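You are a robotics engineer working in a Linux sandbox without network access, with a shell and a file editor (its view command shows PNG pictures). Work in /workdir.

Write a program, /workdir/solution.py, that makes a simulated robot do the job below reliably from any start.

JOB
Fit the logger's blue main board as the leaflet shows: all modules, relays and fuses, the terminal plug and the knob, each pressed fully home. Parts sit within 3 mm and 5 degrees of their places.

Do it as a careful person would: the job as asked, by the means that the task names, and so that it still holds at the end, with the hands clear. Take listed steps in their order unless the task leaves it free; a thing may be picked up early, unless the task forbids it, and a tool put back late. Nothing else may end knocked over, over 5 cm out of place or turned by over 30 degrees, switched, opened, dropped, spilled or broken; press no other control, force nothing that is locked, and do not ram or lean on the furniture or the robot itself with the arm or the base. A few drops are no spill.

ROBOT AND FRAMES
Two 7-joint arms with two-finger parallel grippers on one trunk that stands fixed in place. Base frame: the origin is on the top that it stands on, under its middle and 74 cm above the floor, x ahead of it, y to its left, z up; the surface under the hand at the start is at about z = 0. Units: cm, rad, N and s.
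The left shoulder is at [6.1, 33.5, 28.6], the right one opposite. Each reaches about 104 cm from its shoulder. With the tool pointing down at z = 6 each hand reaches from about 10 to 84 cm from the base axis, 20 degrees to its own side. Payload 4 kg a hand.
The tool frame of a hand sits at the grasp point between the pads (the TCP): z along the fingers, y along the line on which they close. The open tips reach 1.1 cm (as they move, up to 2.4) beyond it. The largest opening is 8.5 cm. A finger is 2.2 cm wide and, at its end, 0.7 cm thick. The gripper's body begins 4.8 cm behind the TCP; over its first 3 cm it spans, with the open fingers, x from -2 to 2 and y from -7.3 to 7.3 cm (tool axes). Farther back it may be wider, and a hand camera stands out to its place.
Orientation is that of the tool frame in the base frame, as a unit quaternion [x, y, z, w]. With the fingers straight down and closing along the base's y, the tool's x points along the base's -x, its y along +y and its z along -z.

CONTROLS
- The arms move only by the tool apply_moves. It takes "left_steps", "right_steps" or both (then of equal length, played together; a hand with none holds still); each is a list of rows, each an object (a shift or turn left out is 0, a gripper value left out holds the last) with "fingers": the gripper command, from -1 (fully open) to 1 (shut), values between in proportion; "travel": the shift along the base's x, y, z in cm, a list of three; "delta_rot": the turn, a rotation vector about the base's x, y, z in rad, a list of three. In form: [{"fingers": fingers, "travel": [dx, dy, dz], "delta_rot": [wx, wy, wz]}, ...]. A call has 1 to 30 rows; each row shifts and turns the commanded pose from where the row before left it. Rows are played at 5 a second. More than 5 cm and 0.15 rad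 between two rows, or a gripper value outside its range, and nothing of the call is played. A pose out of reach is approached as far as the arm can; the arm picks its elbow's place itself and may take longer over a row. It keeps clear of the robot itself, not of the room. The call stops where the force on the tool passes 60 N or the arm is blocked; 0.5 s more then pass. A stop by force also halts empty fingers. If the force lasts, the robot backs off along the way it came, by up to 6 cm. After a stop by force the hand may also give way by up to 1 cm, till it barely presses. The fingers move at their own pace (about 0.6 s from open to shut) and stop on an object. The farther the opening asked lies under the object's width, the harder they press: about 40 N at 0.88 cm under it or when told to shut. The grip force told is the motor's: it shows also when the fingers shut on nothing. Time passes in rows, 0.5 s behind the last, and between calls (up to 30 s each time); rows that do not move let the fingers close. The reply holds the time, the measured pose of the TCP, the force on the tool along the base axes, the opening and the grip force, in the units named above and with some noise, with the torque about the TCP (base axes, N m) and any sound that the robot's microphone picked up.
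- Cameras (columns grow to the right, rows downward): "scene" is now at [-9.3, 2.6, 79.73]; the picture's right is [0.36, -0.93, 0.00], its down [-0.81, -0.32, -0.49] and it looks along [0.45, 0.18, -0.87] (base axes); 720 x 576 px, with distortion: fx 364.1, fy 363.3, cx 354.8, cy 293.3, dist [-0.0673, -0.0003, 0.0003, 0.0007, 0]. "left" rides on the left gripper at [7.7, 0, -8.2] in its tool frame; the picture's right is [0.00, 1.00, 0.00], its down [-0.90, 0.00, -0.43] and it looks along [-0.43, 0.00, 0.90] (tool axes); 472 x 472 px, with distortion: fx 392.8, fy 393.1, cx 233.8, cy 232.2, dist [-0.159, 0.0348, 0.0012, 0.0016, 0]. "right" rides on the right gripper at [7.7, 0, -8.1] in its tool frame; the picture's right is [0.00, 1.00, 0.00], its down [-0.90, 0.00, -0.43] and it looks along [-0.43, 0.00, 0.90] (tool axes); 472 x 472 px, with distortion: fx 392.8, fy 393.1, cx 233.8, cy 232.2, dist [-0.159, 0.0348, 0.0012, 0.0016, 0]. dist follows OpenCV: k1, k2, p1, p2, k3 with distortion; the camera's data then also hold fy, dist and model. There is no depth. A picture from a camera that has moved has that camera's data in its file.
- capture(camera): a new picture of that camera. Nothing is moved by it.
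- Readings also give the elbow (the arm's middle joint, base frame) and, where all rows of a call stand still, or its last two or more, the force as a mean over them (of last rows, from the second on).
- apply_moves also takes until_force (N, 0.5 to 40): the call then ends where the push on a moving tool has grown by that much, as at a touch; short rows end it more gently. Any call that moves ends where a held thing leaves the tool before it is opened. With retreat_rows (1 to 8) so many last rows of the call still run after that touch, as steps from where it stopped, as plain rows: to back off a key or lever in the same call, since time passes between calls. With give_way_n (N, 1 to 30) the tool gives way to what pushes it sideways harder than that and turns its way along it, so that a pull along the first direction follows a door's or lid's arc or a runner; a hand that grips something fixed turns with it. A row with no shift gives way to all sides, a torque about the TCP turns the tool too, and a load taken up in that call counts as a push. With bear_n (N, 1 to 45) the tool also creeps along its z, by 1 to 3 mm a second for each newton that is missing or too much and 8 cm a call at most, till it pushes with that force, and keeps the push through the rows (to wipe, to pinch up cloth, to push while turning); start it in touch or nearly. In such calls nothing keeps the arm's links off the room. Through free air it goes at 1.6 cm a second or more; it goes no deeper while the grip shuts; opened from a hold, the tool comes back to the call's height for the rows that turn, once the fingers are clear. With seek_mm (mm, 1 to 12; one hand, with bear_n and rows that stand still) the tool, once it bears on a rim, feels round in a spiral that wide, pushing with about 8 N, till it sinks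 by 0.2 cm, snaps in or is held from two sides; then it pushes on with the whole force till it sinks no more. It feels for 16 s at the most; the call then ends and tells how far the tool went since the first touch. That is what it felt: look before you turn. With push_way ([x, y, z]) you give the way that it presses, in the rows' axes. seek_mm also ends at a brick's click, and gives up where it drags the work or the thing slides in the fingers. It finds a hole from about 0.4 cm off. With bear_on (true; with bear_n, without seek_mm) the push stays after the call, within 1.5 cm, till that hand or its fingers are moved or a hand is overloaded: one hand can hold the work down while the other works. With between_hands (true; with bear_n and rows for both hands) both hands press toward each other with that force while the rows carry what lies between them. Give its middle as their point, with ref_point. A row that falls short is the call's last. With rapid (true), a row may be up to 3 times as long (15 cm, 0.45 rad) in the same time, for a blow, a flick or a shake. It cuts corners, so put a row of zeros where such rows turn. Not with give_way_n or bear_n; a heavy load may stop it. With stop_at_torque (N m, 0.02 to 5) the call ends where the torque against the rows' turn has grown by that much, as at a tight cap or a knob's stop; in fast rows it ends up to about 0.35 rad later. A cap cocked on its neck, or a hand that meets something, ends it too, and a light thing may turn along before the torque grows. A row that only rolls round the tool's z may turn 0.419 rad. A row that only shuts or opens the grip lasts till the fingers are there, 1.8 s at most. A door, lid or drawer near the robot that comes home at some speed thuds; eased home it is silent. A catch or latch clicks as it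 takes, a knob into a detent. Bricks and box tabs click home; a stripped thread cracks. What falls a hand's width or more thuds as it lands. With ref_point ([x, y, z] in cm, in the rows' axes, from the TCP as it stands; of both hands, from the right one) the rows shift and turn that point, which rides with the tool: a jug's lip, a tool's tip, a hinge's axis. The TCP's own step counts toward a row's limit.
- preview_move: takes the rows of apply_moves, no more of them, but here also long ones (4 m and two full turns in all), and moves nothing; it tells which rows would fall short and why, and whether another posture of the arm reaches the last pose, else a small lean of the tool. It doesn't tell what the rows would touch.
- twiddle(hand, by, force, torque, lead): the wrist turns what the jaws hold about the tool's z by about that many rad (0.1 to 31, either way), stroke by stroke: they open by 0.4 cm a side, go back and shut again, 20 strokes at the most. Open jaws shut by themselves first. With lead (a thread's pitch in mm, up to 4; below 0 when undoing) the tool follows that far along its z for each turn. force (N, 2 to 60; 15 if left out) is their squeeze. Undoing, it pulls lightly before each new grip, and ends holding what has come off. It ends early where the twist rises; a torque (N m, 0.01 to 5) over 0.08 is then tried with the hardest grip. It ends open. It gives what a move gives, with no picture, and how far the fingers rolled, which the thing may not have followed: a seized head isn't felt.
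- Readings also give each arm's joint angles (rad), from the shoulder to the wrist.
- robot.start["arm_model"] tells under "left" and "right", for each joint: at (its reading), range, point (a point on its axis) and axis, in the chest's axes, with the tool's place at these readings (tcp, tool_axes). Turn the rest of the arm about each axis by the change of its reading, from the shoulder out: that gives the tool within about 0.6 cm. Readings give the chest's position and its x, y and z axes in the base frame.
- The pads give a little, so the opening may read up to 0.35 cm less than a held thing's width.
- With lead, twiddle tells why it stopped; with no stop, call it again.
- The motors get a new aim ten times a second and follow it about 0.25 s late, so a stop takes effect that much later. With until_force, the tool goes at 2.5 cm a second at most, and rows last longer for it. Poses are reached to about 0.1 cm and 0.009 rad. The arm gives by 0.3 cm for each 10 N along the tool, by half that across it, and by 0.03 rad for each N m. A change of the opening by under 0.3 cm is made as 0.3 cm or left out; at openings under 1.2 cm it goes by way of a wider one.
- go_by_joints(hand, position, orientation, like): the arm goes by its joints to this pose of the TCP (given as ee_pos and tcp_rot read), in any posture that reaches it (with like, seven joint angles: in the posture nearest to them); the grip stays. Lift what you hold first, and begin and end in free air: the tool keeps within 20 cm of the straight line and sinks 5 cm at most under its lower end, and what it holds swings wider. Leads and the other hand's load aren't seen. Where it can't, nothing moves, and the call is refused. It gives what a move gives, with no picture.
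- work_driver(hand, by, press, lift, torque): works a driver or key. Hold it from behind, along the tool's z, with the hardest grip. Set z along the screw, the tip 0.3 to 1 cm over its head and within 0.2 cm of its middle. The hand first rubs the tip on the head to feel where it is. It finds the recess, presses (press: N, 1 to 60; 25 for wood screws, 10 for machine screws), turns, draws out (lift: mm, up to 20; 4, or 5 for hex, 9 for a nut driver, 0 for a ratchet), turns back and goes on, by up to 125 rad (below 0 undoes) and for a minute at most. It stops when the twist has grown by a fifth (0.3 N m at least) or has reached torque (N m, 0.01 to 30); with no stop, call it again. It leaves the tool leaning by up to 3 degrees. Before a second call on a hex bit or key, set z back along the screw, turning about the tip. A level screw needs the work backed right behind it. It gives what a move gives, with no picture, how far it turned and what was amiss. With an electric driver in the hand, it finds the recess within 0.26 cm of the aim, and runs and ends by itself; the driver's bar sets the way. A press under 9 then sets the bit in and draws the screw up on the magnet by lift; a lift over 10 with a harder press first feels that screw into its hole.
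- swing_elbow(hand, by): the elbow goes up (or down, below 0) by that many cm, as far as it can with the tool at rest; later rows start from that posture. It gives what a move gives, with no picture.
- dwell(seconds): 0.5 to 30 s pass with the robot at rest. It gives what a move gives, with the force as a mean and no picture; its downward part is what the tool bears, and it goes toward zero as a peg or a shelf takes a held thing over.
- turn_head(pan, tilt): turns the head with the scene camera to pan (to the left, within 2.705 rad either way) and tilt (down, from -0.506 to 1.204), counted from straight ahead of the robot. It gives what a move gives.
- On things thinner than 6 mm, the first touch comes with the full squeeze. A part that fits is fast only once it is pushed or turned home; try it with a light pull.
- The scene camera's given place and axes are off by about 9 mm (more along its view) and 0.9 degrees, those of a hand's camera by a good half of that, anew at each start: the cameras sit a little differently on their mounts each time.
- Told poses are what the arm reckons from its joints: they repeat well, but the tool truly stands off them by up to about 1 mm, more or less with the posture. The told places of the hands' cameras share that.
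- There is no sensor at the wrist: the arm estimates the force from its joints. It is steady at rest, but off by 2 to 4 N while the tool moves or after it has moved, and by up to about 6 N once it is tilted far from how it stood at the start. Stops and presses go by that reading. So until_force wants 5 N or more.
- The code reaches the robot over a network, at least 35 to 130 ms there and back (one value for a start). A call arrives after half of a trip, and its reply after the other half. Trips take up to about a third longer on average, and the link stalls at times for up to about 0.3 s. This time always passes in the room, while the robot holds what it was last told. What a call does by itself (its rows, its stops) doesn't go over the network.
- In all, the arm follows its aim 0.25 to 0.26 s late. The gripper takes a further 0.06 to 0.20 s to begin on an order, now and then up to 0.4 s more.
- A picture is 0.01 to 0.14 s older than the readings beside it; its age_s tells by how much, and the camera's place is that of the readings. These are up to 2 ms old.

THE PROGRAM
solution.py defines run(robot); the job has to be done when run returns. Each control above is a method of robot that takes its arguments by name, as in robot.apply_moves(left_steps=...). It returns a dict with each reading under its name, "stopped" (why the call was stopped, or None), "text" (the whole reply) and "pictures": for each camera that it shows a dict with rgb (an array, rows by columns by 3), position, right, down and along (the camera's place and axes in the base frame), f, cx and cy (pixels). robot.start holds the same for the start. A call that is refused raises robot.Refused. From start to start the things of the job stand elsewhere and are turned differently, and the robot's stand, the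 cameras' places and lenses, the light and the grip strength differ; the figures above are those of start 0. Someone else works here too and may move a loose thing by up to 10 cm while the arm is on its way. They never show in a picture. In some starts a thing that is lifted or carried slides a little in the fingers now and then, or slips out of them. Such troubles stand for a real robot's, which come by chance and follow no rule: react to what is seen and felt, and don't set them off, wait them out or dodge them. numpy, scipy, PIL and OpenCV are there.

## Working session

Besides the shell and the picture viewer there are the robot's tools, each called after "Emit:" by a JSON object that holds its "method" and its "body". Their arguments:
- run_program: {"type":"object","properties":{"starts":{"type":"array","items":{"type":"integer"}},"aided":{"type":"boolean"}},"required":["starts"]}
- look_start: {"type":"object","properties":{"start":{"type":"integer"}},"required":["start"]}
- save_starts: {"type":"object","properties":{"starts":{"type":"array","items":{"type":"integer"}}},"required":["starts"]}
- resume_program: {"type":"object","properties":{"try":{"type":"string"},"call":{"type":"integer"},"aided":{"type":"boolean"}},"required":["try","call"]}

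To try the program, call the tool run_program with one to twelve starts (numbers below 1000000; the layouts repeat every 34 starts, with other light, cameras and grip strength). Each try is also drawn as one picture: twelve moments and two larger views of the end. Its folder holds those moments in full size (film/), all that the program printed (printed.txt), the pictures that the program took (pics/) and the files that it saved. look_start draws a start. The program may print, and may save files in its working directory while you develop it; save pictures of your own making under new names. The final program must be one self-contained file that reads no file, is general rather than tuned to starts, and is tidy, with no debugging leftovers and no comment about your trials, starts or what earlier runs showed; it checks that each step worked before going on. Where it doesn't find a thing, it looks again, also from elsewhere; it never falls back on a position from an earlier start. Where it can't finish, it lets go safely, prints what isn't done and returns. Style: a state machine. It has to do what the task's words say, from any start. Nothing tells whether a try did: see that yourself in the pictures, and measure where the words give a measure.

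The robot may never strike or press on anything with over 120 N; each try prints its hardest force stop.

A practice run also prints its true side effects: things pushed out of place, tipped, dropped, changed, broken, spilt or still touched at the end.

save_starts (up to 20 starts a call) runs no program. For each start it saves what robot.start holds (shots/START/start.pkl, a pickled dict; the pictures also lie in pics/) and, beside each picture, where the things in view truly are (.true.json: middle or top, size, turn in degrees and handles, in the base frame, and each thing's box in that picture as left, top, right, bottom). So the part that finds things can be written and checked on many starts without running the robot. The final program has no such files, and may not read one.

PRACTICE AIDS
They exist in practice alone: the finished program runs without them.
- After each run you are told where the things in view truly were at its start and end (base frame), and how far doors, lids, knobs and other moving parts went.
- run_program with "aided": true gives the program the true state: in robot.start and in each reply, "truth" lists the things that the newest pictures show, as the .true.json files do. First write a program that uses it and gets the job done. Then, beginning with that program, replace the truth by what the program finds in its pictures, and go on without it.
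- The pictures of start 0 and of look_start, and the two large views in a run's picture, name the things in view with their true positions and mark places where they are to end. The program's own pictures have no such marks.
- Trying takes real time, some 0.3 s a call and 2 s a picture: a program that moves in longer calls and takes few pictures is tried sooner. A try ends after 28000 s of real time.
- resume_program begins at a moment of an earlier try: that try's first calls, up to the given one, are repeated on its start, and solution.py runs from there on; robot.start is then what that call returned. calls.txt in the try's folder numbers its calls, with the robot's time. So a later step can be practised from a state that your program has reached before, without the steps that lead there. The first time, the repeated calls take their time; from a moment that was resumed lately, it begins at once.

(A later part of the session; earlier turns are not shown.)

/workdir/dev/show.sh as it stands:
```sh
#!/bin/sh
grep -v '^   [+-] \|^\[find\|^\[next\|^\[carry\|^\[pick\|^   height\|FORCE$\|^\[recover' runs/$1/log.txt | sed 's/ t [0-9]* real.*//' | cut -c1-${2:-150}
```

```bash
cd /workdir && cat src/60_rig.py src/65_moves.py src/15_model.py
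```

```text
# ---------------------------------------------------------------------------- the robot

GIVE = 0.05         # how far the arm gives for each newton


class Setback(Exception):
    """A move or a check did not come out as it should."""


class Dropped(Setback):
    """The part has left the fingers."""


class Unreachable(Setback):
    """No arm can get there."""


class Rig:
    """The robot's controls, with its latest readings, the commanded tool poses (aims) and the cameras' mounts."""

    def __init__(self, robot):
        self.robot, self.reply, self.snapped = robot, robot.start, False
        chest = np.array(robot.start["chest position"])
        self.chains = {hand: Chain(robot.start["arm_model"][hand], chest) for hand in HANDS}
        self.mounts = {camera: np.eye(4) for camera in (*HANDS, "scene")}
        self.gains = dict.fromkeys(self.mounts)
        self.aims = {hand: self.tool(hand) for hand in HANDS}
        self.cameras = {hand: inverse(self.tool(hand)) @ Picture(robot.start["pictures"][hand]).told for hand in HANDS}

    def call(self, control, **arguments):
        try:
            self.reply = getattr(self.robot, control)(**arguments)
        except self.robot.Refused as refusal:
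            raise Unreachable(f"{control} was refused: {refusal}") from None
        self.snapped |= "snap" in str(self.reply.get("heard"))
        stopped = self.reply["stopped"]
        if stopped:
            self.aims = {hand: self.tool(hand) for hand in HANDS}
            if "left the tool" in stopped:
                raise Dropped("it has slipped out of the fingers")
        return stopped

    def posture(self, hand):
        return np.array(self.reply[hand + "_joint angles"])

    def tool(self, hand):
        return pose(Rotation.from_quat(self.reply[hand + "_tcp_rot"]).as_matrix(), self.reply[hand + "_ee_pos"])

    def width(self, hand):
        return float(np.clip(self.reply[hand + "_width"], 0, FULL_OPENING))

    def stands_as(self, hand, q):
        """Whether the joints of an arm are where a posture puts them."""
        actual, planned = self.chains[hand].forward([self.posture(hand), q])[0]
        return np.linalg.norm(actual - planned, axis=1).max() < 4 and np.abs(self.posture(hand) - q)[3:].max() < 0.3

    def picture(self, camera):
        hands = [hand_boxes(self.width(hand), 0.15)[:8] if hand == camera else hand_boxes(self.width(hand), 1.0, 0.2)
                 for hand in HANDS]
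        blind = Boxes.join([MAST.grown(0.3), *(boxes.moved(self.tool(hand)) for hand, boxes in zip(HANDS, hands))])
        limbs = np.vstack([arm_balls(self.chains[hand], self.posture(hand))[:-2] for hand in HANDS]) + (0, 0, 0, 0.4)
        data = self.robot.capture(camera=camera)["pictures"][camera]
        picture = Picture(data, self.mounts[camera], self.gains[camera], blind, limbs)
        self.gains[camera] = picture.gain
        return picture

    def turn_head(self, pan):
        self.call("turn_head", pan=float(pan), tilt=1.1)

    def rows(self, hand, rows, **options):
        return self.call("apply_moves", **{hand + "_steps": rows}, **options)

    def open(self, hand, width):
        """Sets the fingers; a width of 0 shuts them with full force."""
        if width == 0 or abs(width - self.width(hand)) > 0.25:
            self.rows(hand, [{"fingers": float(np.clip(1 - 2 * width / FULL_OPENING, -1, 1))}])

    def glide(self, hand, target, step=1.5, **options):
        """Moves the tool straight to a pose; tells why it stopped, if it did."""
        start = self.aims[hand]
        way = difference(target, start, start[:3, 3])
        shift, swing = way[:3], way[3:]
        count = int(np.clip(np.ceil(max(np.linalg.norm(shift) / step, np.linalg.norm(swing) / 0.08)), 1, 30))
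        legs = np.diff(np.linspace(0, shift, count + 1).round(2), axis=0)
        stopped = self.rows(hand, [{"travel": leg.tolist(), "delta_rot": (swing / count).tolist()} for leg in legs],
                            **options)
        if not stopped:
            self.aims[hand] = target
        elif "row's line" in stopped:
            done = (self.tool(hand) - start)[:3, 3] @ shift / max(shift @ shift, 1e-6)
            self.aims[hand] = nudge(np.r_[shift * done, swing * np.clip(done, 0, 1)], start[:3, 3]) @ start
        return stopped

    def rise(self, hand, height, step=1.5, **options):
        return self.glide(hand, raised(self.aims[hand], height), step, **options)

    def sink(self, hand, target, force):
        """Glides down to a pose in two legs, the last one slow, unless it meets something; tells how far it is off."""
        way = self.aims[hand][:3, 3] - target[:3, 3]
        near = pose(place=way * min(1, 1.5 / np.linalg.norm(way))) @ target
        if not self.glide(hand, near, 0.5, until_force=force):
            self.glide(hand, target, 0.3, until_force=force)
        return np.linalg.norm((self.tool(hand) - target)[:3, 3])

    def seek(self, hand, force):
        """Lets a tool that is in touch feel round for a hole while it presses down."""
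        self.rows(hand, [{"travel": [0, 0, 0]}] * 2, bear_n=force, seek_mm=2, push_way=[0, 0, -1])
        self.aims[hand] = self.tool(hand)

    def ease_off(self, hand):
        """Takes the load off a tool that presses down."""
        lag = (self.tool(hand) - self.aims[hand])[2, 3]
        if lag > 0.08:
            self.rise(hand, lag)

    def take_posture(self, hand, q, splits=2):
        """Goes to a posture by the joints; a leg that is refused is split, and its pieces at last are made by rows."""
        tool, stopped = self.chains[hand].tool_pose(q), None
        try:
            stopped = self.call("go_by_joints", hand=hand, position=tool[:3, 3].tolist(), like=q.tolist(),
                                orientation=Rotation.from_matrix(tool[:3, :3]).as_quat().tolist())
        except Unreachable:
            if splits:
                for goal in ((self.posture(hand) + q) / 2, q):
                    self.take_posture(hand, goal, splits - 1)
            else:
                stopped = self.glide(hand, tool)
        if stopped:
            raise Setback(stopped)
        self.aims[hand] = tool
        if not self.stands_as(hand, q):
            raise Unreachable("the arm took another posture than planned")
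# ---------------------------------------------------------------------------- moving and looking

CARRYING_FLOOR, EMPTY_FLOOR, UNSEEN_FLOOR = 5.0, 9.0, 30.0


@dataclass
class Hold:
    """A part in a hand: its pose in the tool frame, and its model as the hand's camera saw it when it was gripped."""
    hand: str
    part: Thing
    width: float
    offset: np.ndarray
    model: Model


def pinched(offset, grip):
    """A part's pose in the tool frame once the pads have centred it and turned it flat between them."""
    planned = inverse(grip)
    step = difference(offset, planned, planned[:3, 3])
    return nudge(step * (1, 0, 1, 0, 1, 0), planned[:3, 3]) @ planned


def view_poses(point, distance, slants):
    """Camera poses that look at a point from these angles off the vertical, from all sides and with all rolls."""
    ways = [level(side) * np.sin(slant) + EZ * np.cos(slant) for slant in slants
            for side in (np.arange(12) * np.pi / 6 if slant else [0])]
    return np.array([pose(lifting(way).T @ turn(EZ * roll) @ turn(EX * np.pi), point + distance * way)
                     for way in ways for roll in EIGHTHS])


def sameness(pictures, point):
    """The cost of camera poses that would show a point from the same side as earlier pictures do."""
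    sides = np.reshape([unit(picture.eye - point) for picture in pictures], (-1, 3))
    return lambda cameras: 8 * np.maximum(unit(cameras[:, :3, 3] - point) @ sides.T - 0.6, 0).sum(1)


class Mover:
    """Moves the arms through what is known of the world; one works while the other is parked."""

    def __init__(self, rig, world):
        self.rig, self.world, self.rests, self.hold = rig, world, {}, None

    def choose_rests(self):
        for hand in HANDS:
            rest = parked(Space(self.rig.chains[hand], self.world.obstacles(), np.empty((0, 4))))
            self.rests[hand] = self.rig.posture(hand) if rest is None else rest

    def space(self, hand, without=None, as_is=False):
        """The room for an arm, with the other one as it is, or else parked or on its way down with a part."""
        other, chains = OTHER[hand], self.rig.chains
        balls = arm_balls(chains[other], self.rig.posture(other) if as_is or self.holds(other) else self.rests[other])
        if self.holds(other) and not as_is:
            balls = np.vstack([balls + (0, 0, -depth, 0.5) for depth in np.linspace(0, STANDOFF, 3)])
        return Space(chains[hand], self.world.obstacles(without), balls)

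    def planner(self, kind, without=None, **options):
        return Planner(kind, {hand: self.space(hand, without) for hand in HANDS},
                       {hand: self.rig.posture(hand) for hand in HANDS}, self.world.table, **options)

    def holds(self, hand):
        return self.hold is not None and self.hold.hand == hand

    def held_place(self):
        return self.rig.tool(self.hold.hand) @ self.hold.offset

    def check_hold(self):
        if self.rig.width(self.hold.hand) < 0.4 * self.hold.width:
            raise Dropped("the fingers are empty")

    def shape(self, hand, margin, width=None):
        load = [self.hold.part.kind.model.solid.moved(self.hold.offset)] if self.holds(hand) else []
        return Boxes.join([hand_boxes(width or self.rig.width(hand), margin), *load])

    def is_parked(self, hand):
        return self.rig.stands_as(hand, self.rests[hand])

    def route(self, hand, goal, floor=EMPTY_FLOOR):
        """Waypoints to a posture, kept low and over the table if the hand holds a part; or None."""
        space = self.space(hand, as_is=True)
        carrying = [(CARRYING_FLOOR, ceiling, self.world.table) for ceiling in (13, 20, 30, 45)]
        for band in carrying if self.holds(hand) else [(floor, np.inf)] * 2:
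            waypoints = Router(space, self.shape(hand, 0.2), self.rig.posture(hand), goal, *band).route()
            if waypoints:
                return waypoints
        return None

    def follow(self, hand, waypoints):
        for waypoint in waypoints:
            for q in between(self.rig.posture(hand), waypoint, 1.0)[1:]:
                self.rig.take_posture(hand, q)
                if self.holds(hand):
                    self.check_hold()

    def park(self, *hands, floor=EMPTY_FLOOR):
        hands = [hand for hand in hands if not self.holds(hand)]
        for hand in 2 * hands:
            if not self.is_parked(hand):
                self.follow(hand, self.route(hand, self.rests[hand], floor) or [])
        if not all(self.is_parked(hand) for hand in hands):
            raise Unreachable("no route to park an arm")

    def travel(self, hand, goal):
        self.park(OTHER[hand])
        waypoints = self.route(hand, goal)
        if waypoints is None:
            raise Unreachable("no route for the arm")
        self.follow(hand, waypoints)

    def reach(self, options, width, without=None, margin=1.5, onward=0.0):
        """Goes to the cheapest of several (cost, hand, tool pose) with room for an opening and to sink onward."""
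        spaces, found = {hand: self.space(hand, without) for hand in HANDS}, []
        for cost, hand, tool in sorted(options, key=lambda option: option[0]):
            if len(found) >= 40 or (len(found) >= 4 and cost > min(found)[0] - 0.5):
                break
            tools = [tool, raised(tool, -onward)] if onward else [tool]
            shape = self.shape(hand, margin, max(width, self.rig.width(hand)))
            if spaces[hand].hand_gap(tools, shape).min() > 0:
                q, strain = spaces[hand].postures(tools, shape)
                strain += effort(q, self.rig.posture(hand)) + 0.6 * (not self.is_parked(OTHER[hand]))
                found += [(cost + strain.min(), hand, q[strain.argmin()].tolist())] if len(q) else []
        for _, hand, q in sorted(found)[:3]:
            with suppress(Unreachable):
                self.travel(hand, np.array(q))
                self.rig.open(hand, width)
                return hand
        raise Unreachable("no posture for the hand")

    def face(self, point, distance, slants, rate=None, hands=HANDS, without=None):
        """Gives a hand's camera a free line of sight to a point; rate gives the cost of each camera pose.

        The side that is liked best changes with the time, so that a second look is not spoilt by the same glare.
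        """
        cameras = np.vstack([view_poses(point, distance * farther, slants) for farther in (1.0, 1.17, 1.4)])
        costs = np.repeat((0.0, 0.8, 1.8), len(cameras) // 3) + (rate(cameras) if rate else 0)
        costs += 0.8 * cameras[:, :3, 2] @ level(self.rig.reply["time"])
        around = self.world.obstacles(without)
        around = around[around.distance(point)[0] > 0.3]
        costs += 6 * (around.entry(point, cameras[:, :3, 3] - point).min(1) < 1)
        options = []
        for hand in hands:
            tools = cameras @ inverse(self.rig.cameras[hand] @ self.rig.mounts[hand])
            high = hand_boxes(FULL_OPENING, 0).bottoms(tools) > 4.3
            options += [(cost + 1 + tool[2, 2], hand, tool) for cost, tool in zip(costs[high], tools[high])]
        return self.reach(options, FULL_OPENING)

    def look(self, *view, **options):
        return self.rig.picture(self.face(*view, **options))

    def watch(self, place):
        """Lets the free hand face the held part's way to a place, across the line of sight of the other hand."""
        hand, model, rig = self.hold.hand, self.hold.part.kind.model, self.rig
        place = raised(place, self.hold.part.kind.lead + 0.8)
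        tool, middle, points = place @ inverse(self.hold.offset), carry(place, model.middle), carry(place, model.points)
        screen = Boxes.join([self.world.obstacles(), model.boxes.grown(-0.003).moved(place),
                             hand_boxes(rig.width(hand), 1.0, 0.2).moved(tool)]).near(middle, 20)
        own_line = unit((tool @ rig.cameras[hand])[:3, 3] - middle)

        def rate(cameras):
            eyes = cameras[::8, :3, 3]
            worth = np.array([(screen.entry(eye, points - eye).min(1) > 1).sum() for eye in eyes])
            worth = worth * (1 - (unit(eyes - middle) @ own_line) ** 2)
            return np.repeat(6 * (1 - worth / worth.max()), 8)

        self.face(middle, 24, (0.85, 1.05, 1.25), rate, (OTHER[hand],))
# ---------------------------------------------------------------------------- box models

# Colours as they show in a picture that is balanced on the table's mat.
COLOURS = {
    "mat": (100, 140, 100), "black": (42, 43, 43), "hole": (6, 7, 7), "steel": (132, 134, 129),
    "white": (195, 193, 178), "board": (18, 42, 86), "laminate": (26, 68, 36), "pine": (25, 52, 33),
    "screen": (62, 87, 163), "red": (178, 52, 44), "wine": (95, 24, 18), "violet": (62, 32, 78),
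    "orange": (205, 104, 30), "green": (55, 130, 66), "blue": (45, 95, 180), "navy": (20, 34, 58),
    "grey": (111, 114, 108), "solder": (100, 105, 98), "mirror": (130, 188, 134),
}
PAINTS = list(COLOURS)
DULL_PAINTS = ("black", "hole", "mirror", "solder", "navy")
GLOSSY_PAINTS = ("red", "orange", "green", "blue")
PALETTE = np.array(list(COLOURS.values()), np.float32)
LACQUER, MIRROR, STEEL = map(PAINTS.index, ("board", "mirror", "steel"))


def block(paint, x, y, length, depth, low, high):
    return paint, Boxes([(x, y, (low + high) / 2)], [np.eye(3)], [(length / 2, depth / 2, (high - low) / 2)])


def drum(paint, x, y, diameter, low, high, count=4):
    """An upright cylinder, as the union of slats turned about its axis."""
    half_angle = np.pi / 2 / count
    radius = diameter / 2 / np.sqrt(np.sinc(1 / count))
    half = (radius * np.cos(half_angle), radius * np.sin(half_angle), (high - low) / 2)
    return paint, Boxes([(x, y, (low + high) / 2)] * count,
                        [turn(EZ * 2 * half_angle * k) for k in range(count)], [half] * count)


class Model:
    """A rigid thing made of painted boxes, with points along its edges: at a spacing, but no more than most."""

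    def __init__(self, pieces, spacing=0.12, most=100):
        self.pieces = pieces
        self.boxes = Boxes.join(boxes for _, boxes in pieces)
        self.paints = np.concatenate([[PAINTS.index(paint)] * len(boxes) for paint, boxes in pieces])
        self.palette = np.unique([*self.paints, *[STEEL] * (MIRROR in self.paints)])
        corners = self.boxes.corners().reshape(-1, 3)
        self.low, self.high = corners.min(0), corners.max(0)
        self.middle, self.radius = (self.low + self.high) / 2, np.linalg.norm(self.high - self.low) / 2
        self.hull = Boxes([self.middle], [np.eye(3)], [(self.high - self.low) / 2])
        self.solid = self.boxes[self.boxes.half.min(1) > 0.02]
        self.weight = np.average(self.boxes.middle, axis=0, weights=self.boxes.half.prod(1))
        points, ways, slats = [], [], [len(boxes) > 1 for _, boxes in pieces for _ in range(len(boxes))]
        for middle, axes, half, slat in zip(self.boxes.middle, self.boxes.axes, self.boxes.half, slats):
            for axis in np.nonzero(half * (not slat, 1, 1) > 0.09)[0]:
                count = np.clip(int(2 * half[axis] / spacing) - 1, 1, most)
                for corner in CORNERS[CORNERS[:, axis] > 0]:
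                    local = np.tile(corner, (count, 1))
                    local[:, axis] = np.linspace(-1, 1, count + 2)[1:-1]
                    points.append(middle + (local * half) @ axes.T)
                    ways += [axes[:, axis]] * count
        points = np.vstack(points)
        exposed = self.boxes.distance(points).min(1) > -0.004
        self.points, self.ways, self.shifts = points[exposed], np.array(ways)[exposed], np.zeros(exposed.sum())

    def as_seen(self, edges):
        """The model with only those edge points that a picture showed, and with how far off each one showed."""
        seen, clear = copy.copy(self), (edges.weight > 0.15) & (np.abs(edges.offset) < 2.2)
        index = edges.index[clear]
        seen.points, seen.ways, seen.shifts = self.points[index], self.ways[index], edges.offset[clear]
        return seen

    def hits(self, place, eye, rays):
        """The paint that each ray meets (-1 for none), its normal and point; a mirror that shows the sky is steel."""
        boxes, rows = self.boxes.moved(place), np.arange(len(rays))
        entry = boxes.entry(eye, rays)
        index = entry.argmin(1)
        hit = np.isfinite(entry[rows, index])
        spots = eye + rays * np.where(hit, entry[rows, index], 0)[:, None]
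        local = np.einsum("ni,nij->nj", spots - boxes.middle[index], boxes.axes[index])
        face = (np.abs(local) - boxes.half[index]).argmax(1)
        normals = boxes.axes[index, :, face] * np.sign(local[rows, face])[:, None]
        paints = np.where(hit, self.paints[index], -1)
        skyward = rays[:, 2] > 2 * normals[:, 2] * np.einsum("ni,ni->n", rays, normals)
        return np.where((paints == MIRROR) & skyward, STEEL, paints), normals, spots

    def placed(self, rotation, middle):
        return pose(rotation, middle - rotation @ self.middle)

    def laid(self, rotation, x, y, height=0.0):
        """The pose with its middle over a point and its lowest corner at a height."""
        place = self.placed(rotation, np.array([x, y, 0.0]))
        return raised(place, height - self.boxes.moved(place).bottom())

    def resting_sides(self):
        """The directions that can point up when the thing lies still on a table."""
        planes = ConvexHull(self.boxes.corners().reshape(-1, 3)).equations
        normals, depths = planes[:, :3], -planes[:, 3] - planes[:, :3] @ self.weight
        slant = normals @ normals.T
        others = slant < np.cos(0.02)
        steady = ~(others & (depths[:, None] * (slant + 0.07 * np.sqrt(np.abs(1 - slant ** 2))) > depths)).any(1)
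        return -normals[steady][np.argsort(depths[steady])]
```

```bash
cd /workdir && sh dev/show.sh 043_start63 200 | sed -n '/red fuse/,$p' | grep -v "^ *$" | head -150
```

```text
   measure red fuse (40.14 2.06 0.02 y-86.2 t87.5) g12.8 q0.80 s0.84 n288 sc0.82 lead inf TRUE d[-0.11 -0.1  -0.14] y-86 t88 pic 447
   settle table (40.13 2.11 0.18 y-85.9 t88.4)  TRUE d[-0.12 -0.06  0.01] y-86 t88
[plan] step 6 #447 pic 447
   plan right w1.80 3l>3l table (20.95 17.00 0.19 y-90.0 t88.4) cost 3.8
[approach] step 6 #448 pic 448
   confirm True (40.17 2.11 0.21 y-85.7 t88.4)  TRUE d[-0.07 -0.06  0.03] y-86 t88 pic 456
     #460 shut w 1.85 F [-1.2, 1.8, 2.1]
   gripped [ 0.04 -0.02  0.01 -0.05  0.01  0.49] sup 0.93 n 111 marks 119 pic 461 TRUE d[-0.11 -0.07  0.04] y-85/-86 t88/88
[set_down] step 6 #463 pic 461
   held [ 0.03  0.    0.15  0.1  -0.64  0.43] sup 0.97 n 115 pic 464 TRUE d[-0.13 -0.02 -0.02] y-90/-90 t88/89
     #465 rel [-0.    1.79  0.24  0.17  0.1   0.14] F [-0.9, 2.4, 0.3] w 1.85 8N
     #466 rel [ 0.02  0.31 -0.06  0.17 -0.02  0.14] F [-1.3, 1.9, -0.5] w 1.85 8N
     #467 rel [-0.02  0.08  0.02  0.17  0.1   0.14] F [-0.9, 1.8, 0.1] w 1.85 5N
[inspect] step 6 #469 pic 464
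   measure red fuse (21.01 17.03 0.22 y-89.2 t90.1) g16.1 q0.92 s0.72 n243 sc0.82 lead inf TRUE d[-0.04 -0.08  0.02] y-89 t88 pic 476
   settle table (21.01 17.02 0.19 y-89.2 t88.4)  TRUE d[-0.04 -0.09  0.02] y-89 t88
[plan] step 6 #476 pic 476
   plan right w1.80 58h>30l board (22.40 4.51 2.11 y-88.2 t0.0) cost 7.5
[approach] step 6 #477 pic 477
   confirm True (21.04 16.92 0.21 y-89.5 t88.4)  TRUE d[-0.01 -0.19  0.03] y-89 t88 pic 484
     #488 shut w 1.89 F [0.0, 1.4, 0.3]
   gripped [ 0.01  0.11  0.01  0.04  0.   -0.  ] sup 0.97 n 100 marks 102 pic 489 TRUE d[ 0.   -0.21 -0.04] y-89/-90 t88/88
  ** DROP at (32.72 6.11 11.14 y-92.9 t71.4)
  !! SETBACK in carry step 6 #493: dropped for practice
Setback (red fuse): dropped for practice.
[overlook] step 6 #493 pic 489
[inspect] step 6 #505 pic 505
   measure red fuse (35.52 -20.25 2.32 y0.5 t128.6) g-0.2 q-0.05 s0.31 n97 sc0.13 lead inf TRUE d[ -8.66 -26.99   1.13] y99 t111 pic 512
  !! SETBACK in inspect step 6 #512: it can't be made out
Setback (red fuse): it can't be made out.
[overlook] step 6 #513 pic 512
[inspect] step 6 #585 pic 585
   sight_board [ 0.02 -0.06  0.02 -0.49 -0.23  0.1 ] sup 0.65 n 902
   sight_board [-0.   -0.01  0.05 -0.01 -0.35  0.08] sup 0.59 n 694
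   measure red fuse (31.05 -4.91 2.07 y121.4 t102.4) g-0.0 q-1.00 s0.71 n5 sc-0.75 lead inf TRUE d[-12.26 -10.62   1.26] y99 t111 pic 591
  !! SETBACK in inspect step 6 #591: it can't be made out
Setback (red fuse): it can't be made out.
[overlook] step 6 #591 pic 591
   changes [[32.7, -4.6, 2.7]] pic 595
[inspect] step 6 #598 pic 598
   sight_board [ 0.01 -0.04  0.03 -0.43 -0.27  0.08] sup 0.66 n 1048
   sight_board [ 0.05 -0.09 -0.01 -0.26 -0.21  0.09] sup 0.63 n 848
   measure red fuse (32.13 -5.04 2.28 y90.3 t39.4) g0.7 q-0.21 s0.49 n77 sc0.04 lead inf TRUE d[-11.53 -11.31   2.41] y99 t111 pic 607
  !! SETBACK in inspect step 6 #607: it can't be made out
Setback (red fuse): it can't be made out.
[overlook] step 6 #607 pic 607
   changes [[32.7, -4.6, 2.7]] pic 611
[inspect] step 6 #617 pic 617
   sight_board [-0.01 -0.02  0.02 -0.31 -0.33  0.1 ] sup 0.64 n 1046
   sight_board [ 0.09  0.05  0.    0.09 -0.06  0.01] sup 0.63 n 621
   measure red fuse (30.29 -5.04 1.79 y-104.6 t30.2) g0.5 q-1.00 s0.62 n60 sc-0.75 lead inf TRUE d[-13.72 -11.48   2.01] y99 t111 pic 621
  !! SETBACK in inspect step 6 #621: it can't be made out
Setback (red fuse): it can't be made out.
[overlook] step 6 #622 pic 621
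   changes [[32.7, -4.6, 2.7]] pic 625
[inspect] step 6 #632 pic 632
   measure red fuse (9.72 24.63 1.36 y17.9 t83.8) g-2.4 q-0.95 s0.19 n43 sc-0.70 lead inf TRUE d[-33.54  18.57   0.86] y99 t111 pic 639
  !! SETBACK in inspect step 6 #639: it can't be made out
Setback (red fuse): it can't be made out.
[overlook] step 6 #640 pic 639
   changes [[32.7, -4.6, 2.7]] pic 644
[inspect] step 6 #700 pic 700
   sight_board [ 0.02 -0.03 -0.02 -0.42 -0.17  0.07] sup 0.68 n 885
   sight_board [ 0.    0.05 -0.03 -0.35  0.03  0.14] sup 0.55 n 646
   measure red fuse (27.15 1.25 2.12 y10.6 t102.5) g0.0 q-1.00 s0.00 n0 sc-0.75 lead inf TRUE d[-17.98  -4.82   1.31] y99 t111 pic 705
  !! SETBACK in inspect step 6 #705: it can't be made out
Setback (red fuse): it can't be made out.
[overlook] step 6 #705 pic 705
   changes [[32.7, -4.5, 2.7], [32.7, -4.6, 2.7]] pic 709
[inspect] step 6 #712 pic 712
   sight_board [-0.01 -0.02 -0.02 -0.38 -0.41  0.14] sup 0.62 n 1055
   sight_board [-0.01  0.04  0.01  0.16 -0.17  0.25] sup 0.20 n 269
   measure red fuse (32.47 -4.71 4.37 y-7.4 t132.2) g-0.4 q-0.50 s0.59 n83 sc-0.25 lead inf TRUE d[-12.43 -10.84   3.13] y99 t111 pic 718
  !! SETBACK in inspect step 6 #718: it can't be made out
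Setback (red fuse): it can't be made out.
[overlook] step 6 #718 pic 718
   changes [[32.7, -4.5, 2.7], [32.7, -4.6, 2.7]] pic 722
[inspect] step 6 #726 pic 726
   measure red fuse (35.98 -20.67 2.66 y-98.4 t157.8) g-0.6 q-0.06 s0.19 n68 sc0.06 lead inf TRUE d[ -8.54 -26.84   1.18] y99 t111 pic 732
  !! SETBACK in inspect step 6 #732: it can't be made out
Setback (red fuse): it can't be made out.
[overlook] step 6 #732 pic 732
   changes [[32.7, -4.5, 2.7], [32.7, -4.6, 2.7]] pic 735
[inspect] step 6 #743 pic 743
   measure red fuse (36.35 -20.92 1.30 y86.6 t79.1) g-0.6 q-0.18 s0.29 n75 sc0.06 lead inf TRUE d[ -8.78 -26.95   0.88] y99 t111 pic 749
  !! SETBACK in inspect step 6 #749: it can't be made out
Setback (red fuse): it can't be made out.
[overlook] step 6 #750 pic 749
   changes [[32.7, -4.5, 2.7], [32.7, -4.6, 2.7]] pic 754
[inspect] step 6 #756 pic 756
   measure red fuse (34.93 -21.37 2.28 y-63.5 t144.1) g-2.4 q-0.45 s0.24 n70 sc-0.20 lead inf TRUE d[ -8.84 -27.02   0.91] y99 t111 pic 765
  !! SETBACK in inspect step 6 #765: it can't be made out
Setback (red fuse): it can't be made out.
[overlook] step 6 #766 pic 765
   changes [[32.7, -4.5, 2.7], [32.7, -4.6, 2.7]] pic 769
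[inspect] step 6 #776 pic 776
   measure red fuse (9.82 24.94 2.32 y144.2 t141.6) g-3.2 q-1.00 s0.29 n93 sc-0.75 lead inf TRUE d[-33.85  18.69   0.98] y99 t111 pic 783
  !! SETBACK in inspect step 6 #783: it can't be made out
Setback (red fuse): it can't be made out.
[overlook] step 6 #784 pic 783
   changes [[32.7, -4.5, 2.7], [32.7, -4.6, 2.7]] pic 788
[inspect] step 6 #817 pic 817
   sight_board [-0.08 -0.05  0.   -0.28 -0.27  0.02] sup 0.55 n 869
   sight_board [-0.08 -0.05 -0.01  0.04  0.01  0.24] sup 0.21 n 261
   measure red fuse (31.66 -5.80 3.21 y-122.3 t119.8) g0.1 q-1.00 s0.77 n27 sc-0.75 lead inf TRUE d[-11.72 -11.8    2.13] y99 t111 pic 824
  !! SETBACK in inspect step 6 #824: it can't be made out
Setback (red fuse): it can't be made out.
[overlook] step 6 #824 pic 824
   changes [[32.7, -4.5, 2.7], [32.7, -4.6, 2.7]] pic 828
[inspect] step 6 #832 pic 832
   sight_board [ 0.02 -0.02 -0.03 -0.38 -0.42  0.12] sup 0.63 n 1065
   sight_board [-0.03  0.    0.05 -0.31 -0.19 -0.01] sup 0.62 n 914
   measure red fuse (32.68 -3.66 0.94 y-178.2 t41.9) g0.0 q-1.00 s0.86 n31 sc-0.75 lead inf TRUE d[-12.16  -9.67   1.05] y99 t111 pic 838
  !! SETBACK in inspect step 6 #838: it can't be made out
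Setback (red fuse): it can't be made out.
[overlook] step 6 #838 pic 838
   changes [[32.7, -4.5, 2.7], [32.7, -4.6, 2.7]] pic 841
[inspect] step 6 #844 pic 844
   measure red fuse (36.18 -20.52 1.85 y-163.4 t106.0) g-1.8 q-0.40 s0.25 n64 sc-0.15 lead inf TRUE d[ -8.76 -27.05   0.99] y99 t111 pic 851
  !! SETBACK in inspect step 6 #851: it can't be made out
Setback (red fuse): it can't be made out.
[overlook] step 6 #852 pic 851
   changes [[32.7, -4.5, 2.7], [32.7, -4.6, 2.7]] pic 856
[inspect] step 6 #893 pic 893
   sight_board [ 0.02 -0.03  0.08 -0.15  0.14 -0.03] sup 0.63 n 731
   sight_board [ 0.05  0.06  0.    0.13 -0.18  0.36] sup 0.53 n 507
   measure red fuse (27.39 -10.45 2.43 y-102.6 t133.4) g-0.2 q-1.00 s0.50 n7 sc-0.75 lead inf TRUE d[-16.12 -16.47   1.18] y99 t111 pic 902
  !! SETBACK in inspect step 6 #902: it can't be made out
Setback (red fuse): it can't be made out.
[overlook] step 6 #903 pic 902
   changes [[32.7, -4.5, 2.7], [32.7, -4.6, 2.7]] pic 906
[inspect] step 6 #909 pic 909
   sight_board [-0.07  0.   -0.02 -0.33 -0.34  0.1 ] sup 0.65 n 1111
   sight_board [ 0.02  0.04  0.01  0.19 -0.18  0.3 ] sup 0.17 n 221
   measure red fuse (31.81 -6.00 3.28 y-174.6 t131.7) g0.1 q-1.00 s0.71 n41 sc-0.75 lead inf TRUE d[-11.7  -12.11   2.05] y99 t111 pic 914
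  !! SETBACK in inspect step 6 #914: it can't be made out
Setback (red fuse): it can't be made out.
[overlook] step 6 #914 pic 914
   changes [[32.7, -4.5, 2.7], [32.7, -4.6, 2.7]] pic 917
[inspect] step 6 #926 pic 926
   measure red fuse (9.78 21.97 0.00 y153.0 t92.8) g0.0 q-1.00 s0.36 n114 sc-0.75 lead inf TRUE d[-33.74  16.63  -0.64] y99 t111 pic 932
  !! SETBACK in inspect step 6 #932: it can't be made out
Setback (red fuse): it can't be made out.
[overlook] step 6 #933 pic 932
   changes [[32.7, -4.5, 2.7], [32.7, -4.6, 2.7]] pic 937
[inspect] step 6 #962 pic 962
   measure red fuse (23.83 53.95 -1.36 y176.9 t72.9) g0.0 q-1.00 s0.33 n64 sc-0.75 lead inf TRUE d[-19.55  47.55  -1.68] y99 t111 pic 976
  !! SETBACK in inspect step 6 #976: it can't be made out
Setback (red fuse): it can't be made out.
[overlook] step 6 #977 pic 976
```

```bash
cd /workdir && cat src/40_arm.py | sed -n 60,344p; cat dev/hooks.py
```

```text
class Chain:
    """Kinematics of one arm; all methods work on many postures at once."""

    def __init__(self, model, chest):
        points = np.vstack([model["point"], model["tcp"]]) + chest
        axes, tool = np.array(model["axis"]), np.array(model["tool_axes"]).T
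        for i, angle in enumerate(model["at"]):
            back = turn(-unit(axes[i]) * angle)
            points[i + 1:] = (points[i + 1:] - points[i]) @ back.T + points[i]
            axes[i + 1:], tool = axes[i + 1:] @ back.T, back @ tool
        self.points, self.axes, self.tool = points, np.round(axes), np.round(tool)
        self.low, self.high = np.array(model["range"]).T
        self.shoulder = np.r_[points[0, :2], points[1, 2]]
        self.upper, self.fore, self.hand = np.diff(points[[1, 3, 5, 7], 2])
        self.column = np.array(ball_chain(self.shoulder * (1, 1, 0), self.shoulder - 7 * EZ, 4.9, 8))

    def forward(self, q):
        """Joint places (the last is the TCP), joint axes and tool poses."""
        q = np.atleast_2d(q)
        rotation = np.tile(np.eye(3), (len(q), 1, 1))
        places, axes = np.empty((len(q), 8, 3)), np.empty((len(q), 7, 3))
        places[:, 0] = self.points[0]
        for i, axis in enumerate(self.axes):
            k, angle = np.cross(np.eye(3), axis), q[:, i, None, None]
            axes[:, i] = rotation @ axis
            rotation = rotation @ (np.eye(3) + np.sin(angle) * k + (1 - np.cos(angle)) * (k @ k))
            places[:, i + 1] = places[:, i] + rotation @ (self.points[i + 1] - self.points[i])
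        tools = np.tile(np.eye(4), (len(q), 1, 1))
        tools[:, :3, :3], tools[:, :3, 3] = rotation @ self.tool, places[:, 7]
        return places, axes, tools

    def tool_pose(self, q):
        return self.forward(q)[2][0]

    def balls(self, places):
        a, b = places[:, LIMBS[:, 0].astype(int)], places[:, LIMBS[:, 1].astype(int)]
        return a + (b - a) * LIMBS[:, 2:3]

    def elbow_lift(self, places):
        """How far the elbow stands above the line from shoulder to wrist."""
        line, upper = unit(places[:, 5] - self.shoulder), places[:, 3] - self.shoulder
        return upper[:, 2] - (upper * line).sum(1) * line[:, 2]

    def slack(self, q):
        return np.minimum(q - self.low, self.high - q).min(-1) - JOINT_MARGIN

    def refine(self, q, target, rounds=3):
        """Moves postures onto tool poses by the least change; tells which of them arrive."""
        q = np.array(q, float, ndmin=2)
        for left in range(rounds, -1, -1):
            places, axes, tools = self.forward(q)
            swing = turn_vector(target[..., :3, :3] @ tools[:, :3, :3].transpose(0, 2, 1))
            error = np.hstack([target[..., :3, 3] - places[:, 7], 30 * swing])
            if left:
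                rows = np.concatenate([np.cross(axes, places[:, 7:] - places[:, :7]), 30 * axes], 2)
                square = rows.transpose(0, 2, 1) @ rows + np.eye(6)
                q += (rows @ np.linalg.solve(square, error[:, :, None]))[:, :, 0]
        return q, (np.linalg.norm(error, axis=1) < 0.1) & (self.slack(q) > 0)

    def postures(self, target):
        """Postures that put the tool at a pose, over elbow swivels and both kinds of shoulder and wrist."""
        wrist = target[:3, 3] - target[:3, 2] * self.hand - self.shoulder
        span = np.linalg.norm(wrist)
        bend = np.arccos(np.clip((span ** 2 - self.upper ** 2 - self.fore ** 2)
                                 / (2 * self.upper * self.fore), -1, 1))
        if not 0.25 < bend < self.high[3] - JOINT_MARGIN:
            return np.empty((0, 7))
        line = wrist / span
        along = (self.upper ** 2 - self.fore ** 2 + span ** 2) / (2 * span)
        up = unit(EZ - line * line[2])
        circle = np.outer(np.cos(SWIVELS), up) + np.outer(np.sin(SWIVELS), np.cross(line, up))
        elbow = line * along + np.sqrt(self.upper ** 2 - along ** 2) * circle
        upper, fore = unit(elbow), unit(wrist - elbow)
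        hinge = unit(np.cross(upper, fore))
        shoulder_turn = np.stack([np.cross(hinge, upper), hinge, upper], 2)
        wrist_turn = np.stack([np.cross(hinge, fore), hinge, fore], 1) @ target[:3, :3] @ self.tool.T

        def angles(m, sign):
            return np.c_[np.arctan2(sign * m[:, 1, 2], sign * m[:, 0, 2]),
                         sign * np.arccos(np.clip(m[:, 2, 2], -1, 1)),
                         np.arctan2(sign * m[:, 2, 1], -sign * m[:, 2, 0])]

        q = np.vstack([np.c_[angles(shoulder_turn, a), np.full(len(SWIVELS), bend), angles(wrist_turn, b)]
                       for a in (1, -1) for b in (1, -1)]) * self.axes.sum(1)
        q, arrived = self.refine(q, target)
        return q[arrived]

    def strain(self, q):
        """How awkward postures are: low elbow, joints near their ends, twisted or straight wrist."""
        elbow = self.forward(q)[0][:, 3, 2]
        return ((self.shoulder[2] + self.upper - elbow) * 0.04 + 4 * np.maximum(0.2 - self.slack(q), 0)
                + 0.6 * np.maximum(np.abs(q[:, 4]) - 1.6, 0) + 4 * np.maximum(0.35 - np.abs(q[:, 5]), 0)
                + 2 * np.maximum(0.6 - q[:, 3], 0))


class Space:
    """What one arm has to keep clear of: boxes for the room, balls for the rest of the robot."""

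    ARM_MARGIN, BODY_MARGIN = 1.2, 0.8

    def __init__(self, chain, boxes, balls):
        self.chain, self.boxes = chain, boxes
        self.balls = np.vstack([balls, HEAD])
        self.large = boxes[boxes.corners()[:, :, 2].max(1) > 6]

    def hand_gap(self, tools, shape, enough=1.0):
        """For each tool pose, how far boxes in the tool frame stay from everything (at most enough)."""
        tools = np.reshape(tools, (-1, 4, 4))
        rotations, origins = tools[:, :3, :3], tools[:, :3, 3]
        gap = self.boxes.clearance(tools, shape, enough)
        balls = np.vstack([self.balls, self.chain.column])
        local = (balls[:, :3] - origins[:, None]) @ rotations
        which, ball = np.nonzero(np.linalg.norm(local + 8 * EZ, axis=2) < 16 + balls[:, 3])
        if len(which):
            np.minimum.at(gap, which, shape.distance(local[which, ball]).min(1) - balls[ball, 3] - self.BODY_MARGIN)
        return gap

    def arm_gap(self, q, shape):
        """For each posture, how far the links stay from everything, and the hand from its own arm."""
        places, _, tools = self.chain.forward(q)
        middles, radii = self.chain.balls(places), LIMBS[:, 3]
        moving = middles[:, 2:]
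        room = np.minimum(self.large.distance(moving.reshape(-1, 3)).min(1, initial=np.inf).reshape(len(places), -1),
                          moving[:, :, 2] - 3)
        gaps = [room - radii[2:] - self.ARM_MARGIN]
        for mine, size, theirs, other in ((middles, radii, self.balls[None, :, :3], self.balls[:, 3]),
                                          (middles[:, WRIST], radii[WRIST], self.chain.column[None, :, :3], 4.9),
                                          (middles[:, WRIST], radii[WRIST], middles[:, UPPER_ARM], radii[UPPER_ARM])):
            square = ((mine ** 2).sum(2)[:, :, None] + (theirs ** 2).sum(2)[:, None]
                      - 2 * mine @ theirs.transpose(0, 2, 1))
            gaps.append((np.sqrt(np.abs(square)) - other).min(2) - size - self.ARM_MARGIN)
        local = (middles[:, UPPER_ARM] - places[:, 7:]) @ tools[:, :3, :3]
        gaps.append(shape.distance(local.reshape(-1, 3)).min(1).reshape(len(places), -1)
                    - radii[UPPER_ARM] - self.BODY_MARGIN)
        return np.hstack(gaps).min(1)

    def gap(self, q, shape):
        """For each posture, the least gap of hand and links (at most 1)."""
        return np.minimum(self.arm_gap(q, shape) + 0.7, self.hand_gap(self.chain.forward(q)[2], shape))

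    def postures(self, tools, shape):
        """Postures at the first tool pose from which the arm can pass on to the others, with their strain."""
        first = self.chain.postures(tools[0])
        q, cost = first, np.zeros(len(first))
        for index, tool in enumerate(tools):
            if not len(q):
                break
            good = np.ones(len(q), bool)
            if index:
                after, good = self.chain.refine(q, tool)
                q, good = after, good & (np.abs(after - q).max(1) < 0.7)
            gap = self.arm_gap(q, shape)
            good &= gap > 0
            cost = np.maximum(cost, self.chain.strain(q) + 0.3 * np.maximum(3 - gap, 0))
            first, q, cost = first[good], q[good], cost[good]
        return first, cost


def effort(a, b):
    """The cost of going from postures to others."""
    return np.abs(a - b) @ (0.2, 0.2, 0.2, 0.1, 0.2, 0.25, 0.08)


def between(a, b, step):
    count = int(np.ceil(np.abs(b - a).max() / step)) + 1
    return np.linspace(a, b, max(count, 2))


class Router:
    """Finds joint waypoints that keep the hand between a floor and a ceiling, and over a table if one is given."""

    ROOM, BORDER = 0.8, 10.0

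    def __init__(self, space, shape, start, goal, floor, ceiling=np.inf, table=None):
        self.space, self.chain, self.shape, self.floor, self.ceiling = space, space.chain, shape, floor, ceiling
        self.ends, self.table = np.array([start, goal]), table
        self.wanting = np.maximum(self.ROOM + 0.1 - space.gap(self.ends, shape), 0)
        tools = self.chain.forward(self.ends)[2]
        self.end_heights, self.border = shape.bottoms(tools), min(self.BORDER, self.inset(tools).min() - 2)

    def inset(self, tools):
        return np.full(len(tools), np.inf) if self.table is None else self.table.inset(tools[:, :3, 3])

    def passable(self, q):
        """Postures need height and room all round, but near either end no more than that end has."""
        away = np.abs(q[:, None] - self.ends).max(2)
        needed = self.ROOM - (self.wanting * (1.3 - away / (0.2 + 0.1 * self.wanting)).clip(0, 1)).max(1)
        floor = np.minimum(self.floor, (self.end_heights - 1 + 5 * away).min(1))
        places, _, tools = self.chain.forward(q)
        heights, upright = self.shape.bottoms(tools), (self.chain.elbow_lift(places) > 1) | (away.min(1) < 0.3)
        within = (floor < heights) & (heights < self.ceiling) & (self.inset(tools) > self.border)
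        return (self.space.gap(q, self.shape) > needed) & within & upright

    def clear(self, a, b):
        line = between(a, b, 0.03)[1:]
        return self.passable(line[len(line) // 2 % 6::6]).all() and self.passable(line).all() \
            if len(line) > 6 else self.passable(line).all()

    def route(self, patience=400):
        """The waypoints after the start, or None."""
        start, goal = self.ends
        path = [start, goal] if self.clear(start, goal) else self.arch(start, goal) or self.grow(start, goal, patience)
        return path and self.shorten(path)[1:]

    def arch(self, start, goal):
        """Lets the tool travel straight, rising on the way only as far as it has to."""
        line = between(start, goal, 0.2)
        line = np.linspace(start, goal, max(len(line), 7))
        share = np.linspace(0, 1, len(line))[:, None]
        tools = self.chain.forward(line)[2]
        straight = tools[0, :3, 3] + share * (tools[-1, :3, 3] - tools[0, :3, 3])
        for height in (0, 2, 5, 10, 20, 32):
            tools[:, :3, 3] = straight + height * EZ * np.minimum(4 * np.minimum(share, 1 - share), 1)
            q, arrived = self.chain.refine(line, tools, 6)
            path = [start, *q[1:-1][arrived[1:-1]], goal]
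            if self.passable(np.array(path[1:])).all() and all(self.clear(*leg) for leg in zip(path, path[1:])):
                return path
        return None

    def grow(self, start, goal, patience):
        """Two random trees that grow toward each other."""
        trees = [([start], [None]), ([goal], [None])]
        for round_ in range(patience):
            spread = 0.3 + 1.2 * round_ / patience
            aim = start + RANDOM.random(7) * (goal - start) + RANDOM.normal(0, spread, 7)
            aim = np.clip(aim, self.chain.low + 2 * JOINT_MARGIN, self.chain.high - 2 * JOINT_MARGIN)
            tip = self.extend(trees[round_ % 2], aim, 0.6)
            if tip is not None:
                other = self.extend(trees[1 - round_ % 2], tip, np.inf)
                if other is not None and np.allclose(tip, other):
                    return self.branch(trees[0])[::-1] + self.branch(trees[1])[1:]
        return None

    def extend(self, tree, aim, longest):
        nodes, parents = tree
        nearest = int(np.linalg.norm(np.array(nodes) - aim, axis=1).argmin())
        way = aim - nodes[nearest]
        line = between(nodes[nearest], nodes[nearest] + way * min(1, longest / max(np.abs(way).max(), 1e-9)), 0.04)[1:]
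        done = 0
        while done < len(line):
            good = np.logical_and.accumulate(self.passable(line[done:done + 16]))
            done += good.sum()
            if not good.all():
                break
        if done < min(3, len(line)):
            return None
        nodes.append(line[done - 1])
        parents.append(nearest)
        return nodes[-1]

    @staticmethod
    def branch(tree):
        nodes, parents = tree
        index, out = len(nodes) - 1, []
        while index is not None:
            out.append(nodes[index])
            index = parents[index]
        return out

    def shorten(self, path):
        out, at = [path[0]], 0
        while at < len(path) - 1:
            at = next((k for k in range(len(path) - 1, at + 1, -1) if self.clear(path[at], path[k])), at + 1)
            out.append(path[at])
        return out


def arm_balls(chain, q):
    """Balls that cover a whole arm with its hand."""
    places, _, tools = chain.forward(q)
    return np.vstack([np.c_[chain.balls(places)[0], LIMBS[:, 3]], chain.column,
                      [(*carry(tools[0], (2, 0, -10)), 10.5), (*carry(tools[0], (0, 0, -2)), 7.0)]])


def parked(space):
    """A posture high up and out of the other arm's way, or None."""
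    chain = space.chain
    q = np.array([(swing, lean, 0, bend, 0, 1.5, 0) for swing in np.linspace(-1.2, 1.2, 13)
                  for lean in (0.12, 0.3) for bend in (0.5, 0.8)])
    tools, shape = chain.forward(q)[2], hand_boxes(FULL_OPENING, 3.0)
    outward = (tools[:, 1, 3] - chain.shoulder[1]) * np.sign(chain.shoulder[1])
    cost = np.abs(outward - 25) + 30 * q[:, 1] - 5 * q[:, 3] + 10 * np.maximum(2 - space.arm_gap(q, shape), 0)
    good = space.gap(q, shape) > 0.7
    return q[good][cost[good].argmin()] if good.any() else None
EXTRA_STATES=['line_up','approach','overlook','watch']
def sg(s): return 'g%.1f q%.2f s%.2f n%d sc%.2f'%(s.gain,s.quality,s.fit.support,s.fit.count,s.score)
after(World,'place_board',lambda r,w,p:print('   board',r and (pp(r.place),sg(r),tru(BOARD_KIND,r.place))))
LL=[None]
def leaf(r,w,*a):
    if w.leaflet is not LL[0]: print('   leaflet',w.leaflet is not None and pp(w.leaflet));LL[0]=w.leaflet
after(World,'place_leaflet',leaf)
after(World,'note_changes',lambda r,w,p:w.changes and print('   changes',np.array(w.changes).round(1).tolist(),'pic',rec().pics))
after(None,'calibrate',lambda r,p,f,b,pr:print('   calib sup %.2f'%f[-1].support,difference(r[0],np.eye(4))*(1,1,1,57,57,57),pp(r[1])))
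_obs=World.observe
def observe(w,p,busy=None):
    old=list(w.loose);t=time.time();_obs(w,p,busy)
    for x in w.loose:
        if x not in old: print('   + %s %s%s pic %d'%(nm(x.kind),pp(x.place),tru(x.kind,x.place),rec().pics))
    for x in old:
        if x not in w.loose: print('   - %s %s%s pic %d'%(nm(x.kind),pp(x.place),tru(x.kind,x.place),rec().pics))
World.observe=observe
after(World,'measure',lambda r,w,part,p,*a:print('   measure %s %s %s lead %.2f%s pic %d'%(nm(part.kind),pp(r[0].place),sg(r[0]),r[1],tru(part.kind,r[0].place),rec().pics)))
after(World,'settle',lambda r,w,part,*a:print('   settle',part.where,pp(part.place),tru(part.kind,part.place)))
after(World,'confirm',lambda r,w,part,p:print('   confirm',r,pp(part.place),tru(part.kind,part.place),'pic',rec().pics))
after(World,'sight_board',lambda r,w,p:print('   sight_board',None if r is None else difference(inverse(w.board)@r,np.eye(4))*(1,1,1,57,57,57),'sup %.2f n %d'%(LAST[0].support,LAST[0].count)))
after(World,'height_over_seat',lambda r,w,step,p,*a:print('   height',step,r if r is None else '%.2f'%r,' | '.join('%.2f '%(x.place-w.seat(step))[2,3]+sg(x) for x in EXM[-3:]),'pic',rec().pics))
EXM=[]
after(None,'examine',lambda r,*a,**k:EXM.__setitem__(slice(None),EXM[-2:]+[r]))
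LAST=[None]
after(None,'fit_pose',lambda r,*a,**k:LAST.__setitem__(0,r))
def tl(T): return '%d%s'%(np.degrees(np.arccos(np.clip(-T[2,2],-1,1)))+.5,'' if abs(T[2,0])<.05 else 'h' if T[2,0]>0 else 'l')
after(Planner,'plan',lambda m,pl,st,*a:print('   plan',m and '%s w%.2f %s>%s %s %s cost %.1f'%(m.hand,m.width,tl(st.place@m.grip),tl(m.end.place@m.grip),m.end.where,pp(m.end.place),m.cost)))
after(Planner,'tumble',lambda m,pl,st:print('   tumble',m and '%s w%.2f rough %d %s>%s %s fall %.1f lands %.0f'%(m.hand,m.width,m.rough,tl(st.place@m.grip),tl(m.end.place@m.grip),pp(m.end.place),pl.kind.model.solid.moved(m.end.place).bottom(),np.degrees(np.arccos(pl.kind.landing(m.end.place[None,2,:3])[0,2])))))
def rows_log(r,rig,hand,rows,**k):
    j=J[0];s=''
    if j.mover.hold and j.move and j.mover.held_place()[2,3]-j.move.end.place[2,3]<2.2 and np.linalg.norm((j.mover.held_place()-j.move.end.place)[:2,3])<1:
        e=j.move.end.place;print('     #%d rel'%rec().n,difference(inverse(e)@j.mover.held_place(),np.eye(4))*(1,1,1,57,57,57),'F',rig.reply[hand+'_contact_force'],'w',rig.width(hand),'%.0fN'%k['until_force'] if 'until_force' in k else 'seek' if k else '')
    elif len(rows)==1 and rows[0].get('fingers')==1: print('     #%d shut w %.2f F %s'%(rec().n,rig.width(hand),rig.reply[hand+'_contact_force']))
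after(Rig,'rows',rows_log)

def tin(tool,place,model):
    c=carry(place,model.middle);T=[t for t in rec().truth if NAMES.get(t['name'])==nm(J[0].kind)]
    if not T: return ''
    t=min(T,key=lambda t:np.linalg.norm(t['centre']-c));return 'TRUE d%s y%.0f/%.0f t%.0f/%.0f'%(c-t['centre'],t['yaw'],np.degrees(heading(place[:3,0])),t['tilt'],np.degrees(np.arccos(np.clip(place[2,2],-1,1))))
def dd(r,tool,place,model): return difference(inverse(tool)@r.place,inverse(tool)@place,carry(inverse(tool)@place,model.middle))*(1,1,1,57,57,57)
after(None,'fit_held',lambda r,p,m,tool,place:print('   held',dd(r,tool,place,m),'sup %.2f n %d pic %d'%(r.support,r.count,rec().pics),tin(tool,r.place,m)))
after(None,'fit_gripped',lambda r,p,m,tool,place:print('   gripped',dd(r[0],tool,place,m),'sup %.2f n %d marks %d pic %d'%(r[0].support,r[0].count,len(r[1].points),rec().pics),tin(tool,r[0].place,m)))

DROP=eval(os.environ.get('DROP','None'))
DR=np.random.default_rng(int(os.environ.get('SEED','0')));DROPPED={}
_carry=Job.carry
def carry_and_drop(job):
    """practice only: lets the part fall on the way, to exercise the recovery"""
    if DROP and DROPPED.get(job.step,0)<DROP.get('each',1) and job.step in DROP.get('steps',range(10)) and (job.move.end.where=='board' or not DROP.get('board')):
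        DROPPED[job.step]=DROPPED.get(job.step,0)+1;m=job.mover;h=job.move.hand
        way=m.route(h,job.move.postures[1])
        if way:
            qs=np.vstack([between(a,b,.05) for a,b in zip([job.rig.posture(h)]+way,way)])
            P=job.rig.chains[h].forward(qs)[2]@m.hold.offset
            ok=np.arange(1,len(qs))
            if DROP.get('board'): ok=[k for k in ok if np.all(np.abs(carry(inverse(job.world.board),P[k,:3,3])[:2])<(12.5,8))] or ok[-1:]
            m.travel(h,qs[DR.choice(ok)]);print('  ** DROP at',pp(m.held_place()));job.rig.open(h,job.rig.width(h)+1.2)
            job.rig.call('dwell',seconds=1.5);raise Dropped('dropped for practice')
    return _carry(job)
Job.carry=carry_and_drop

after(None,'fit_watched',lambda r,p,m,o,tool,place,before:print('   watched',dd(r,tool,before,m),'sup %.2f n %d pic %d'%(r.support,r.count,rec().pics),tin(tool,r.place,m)))
```

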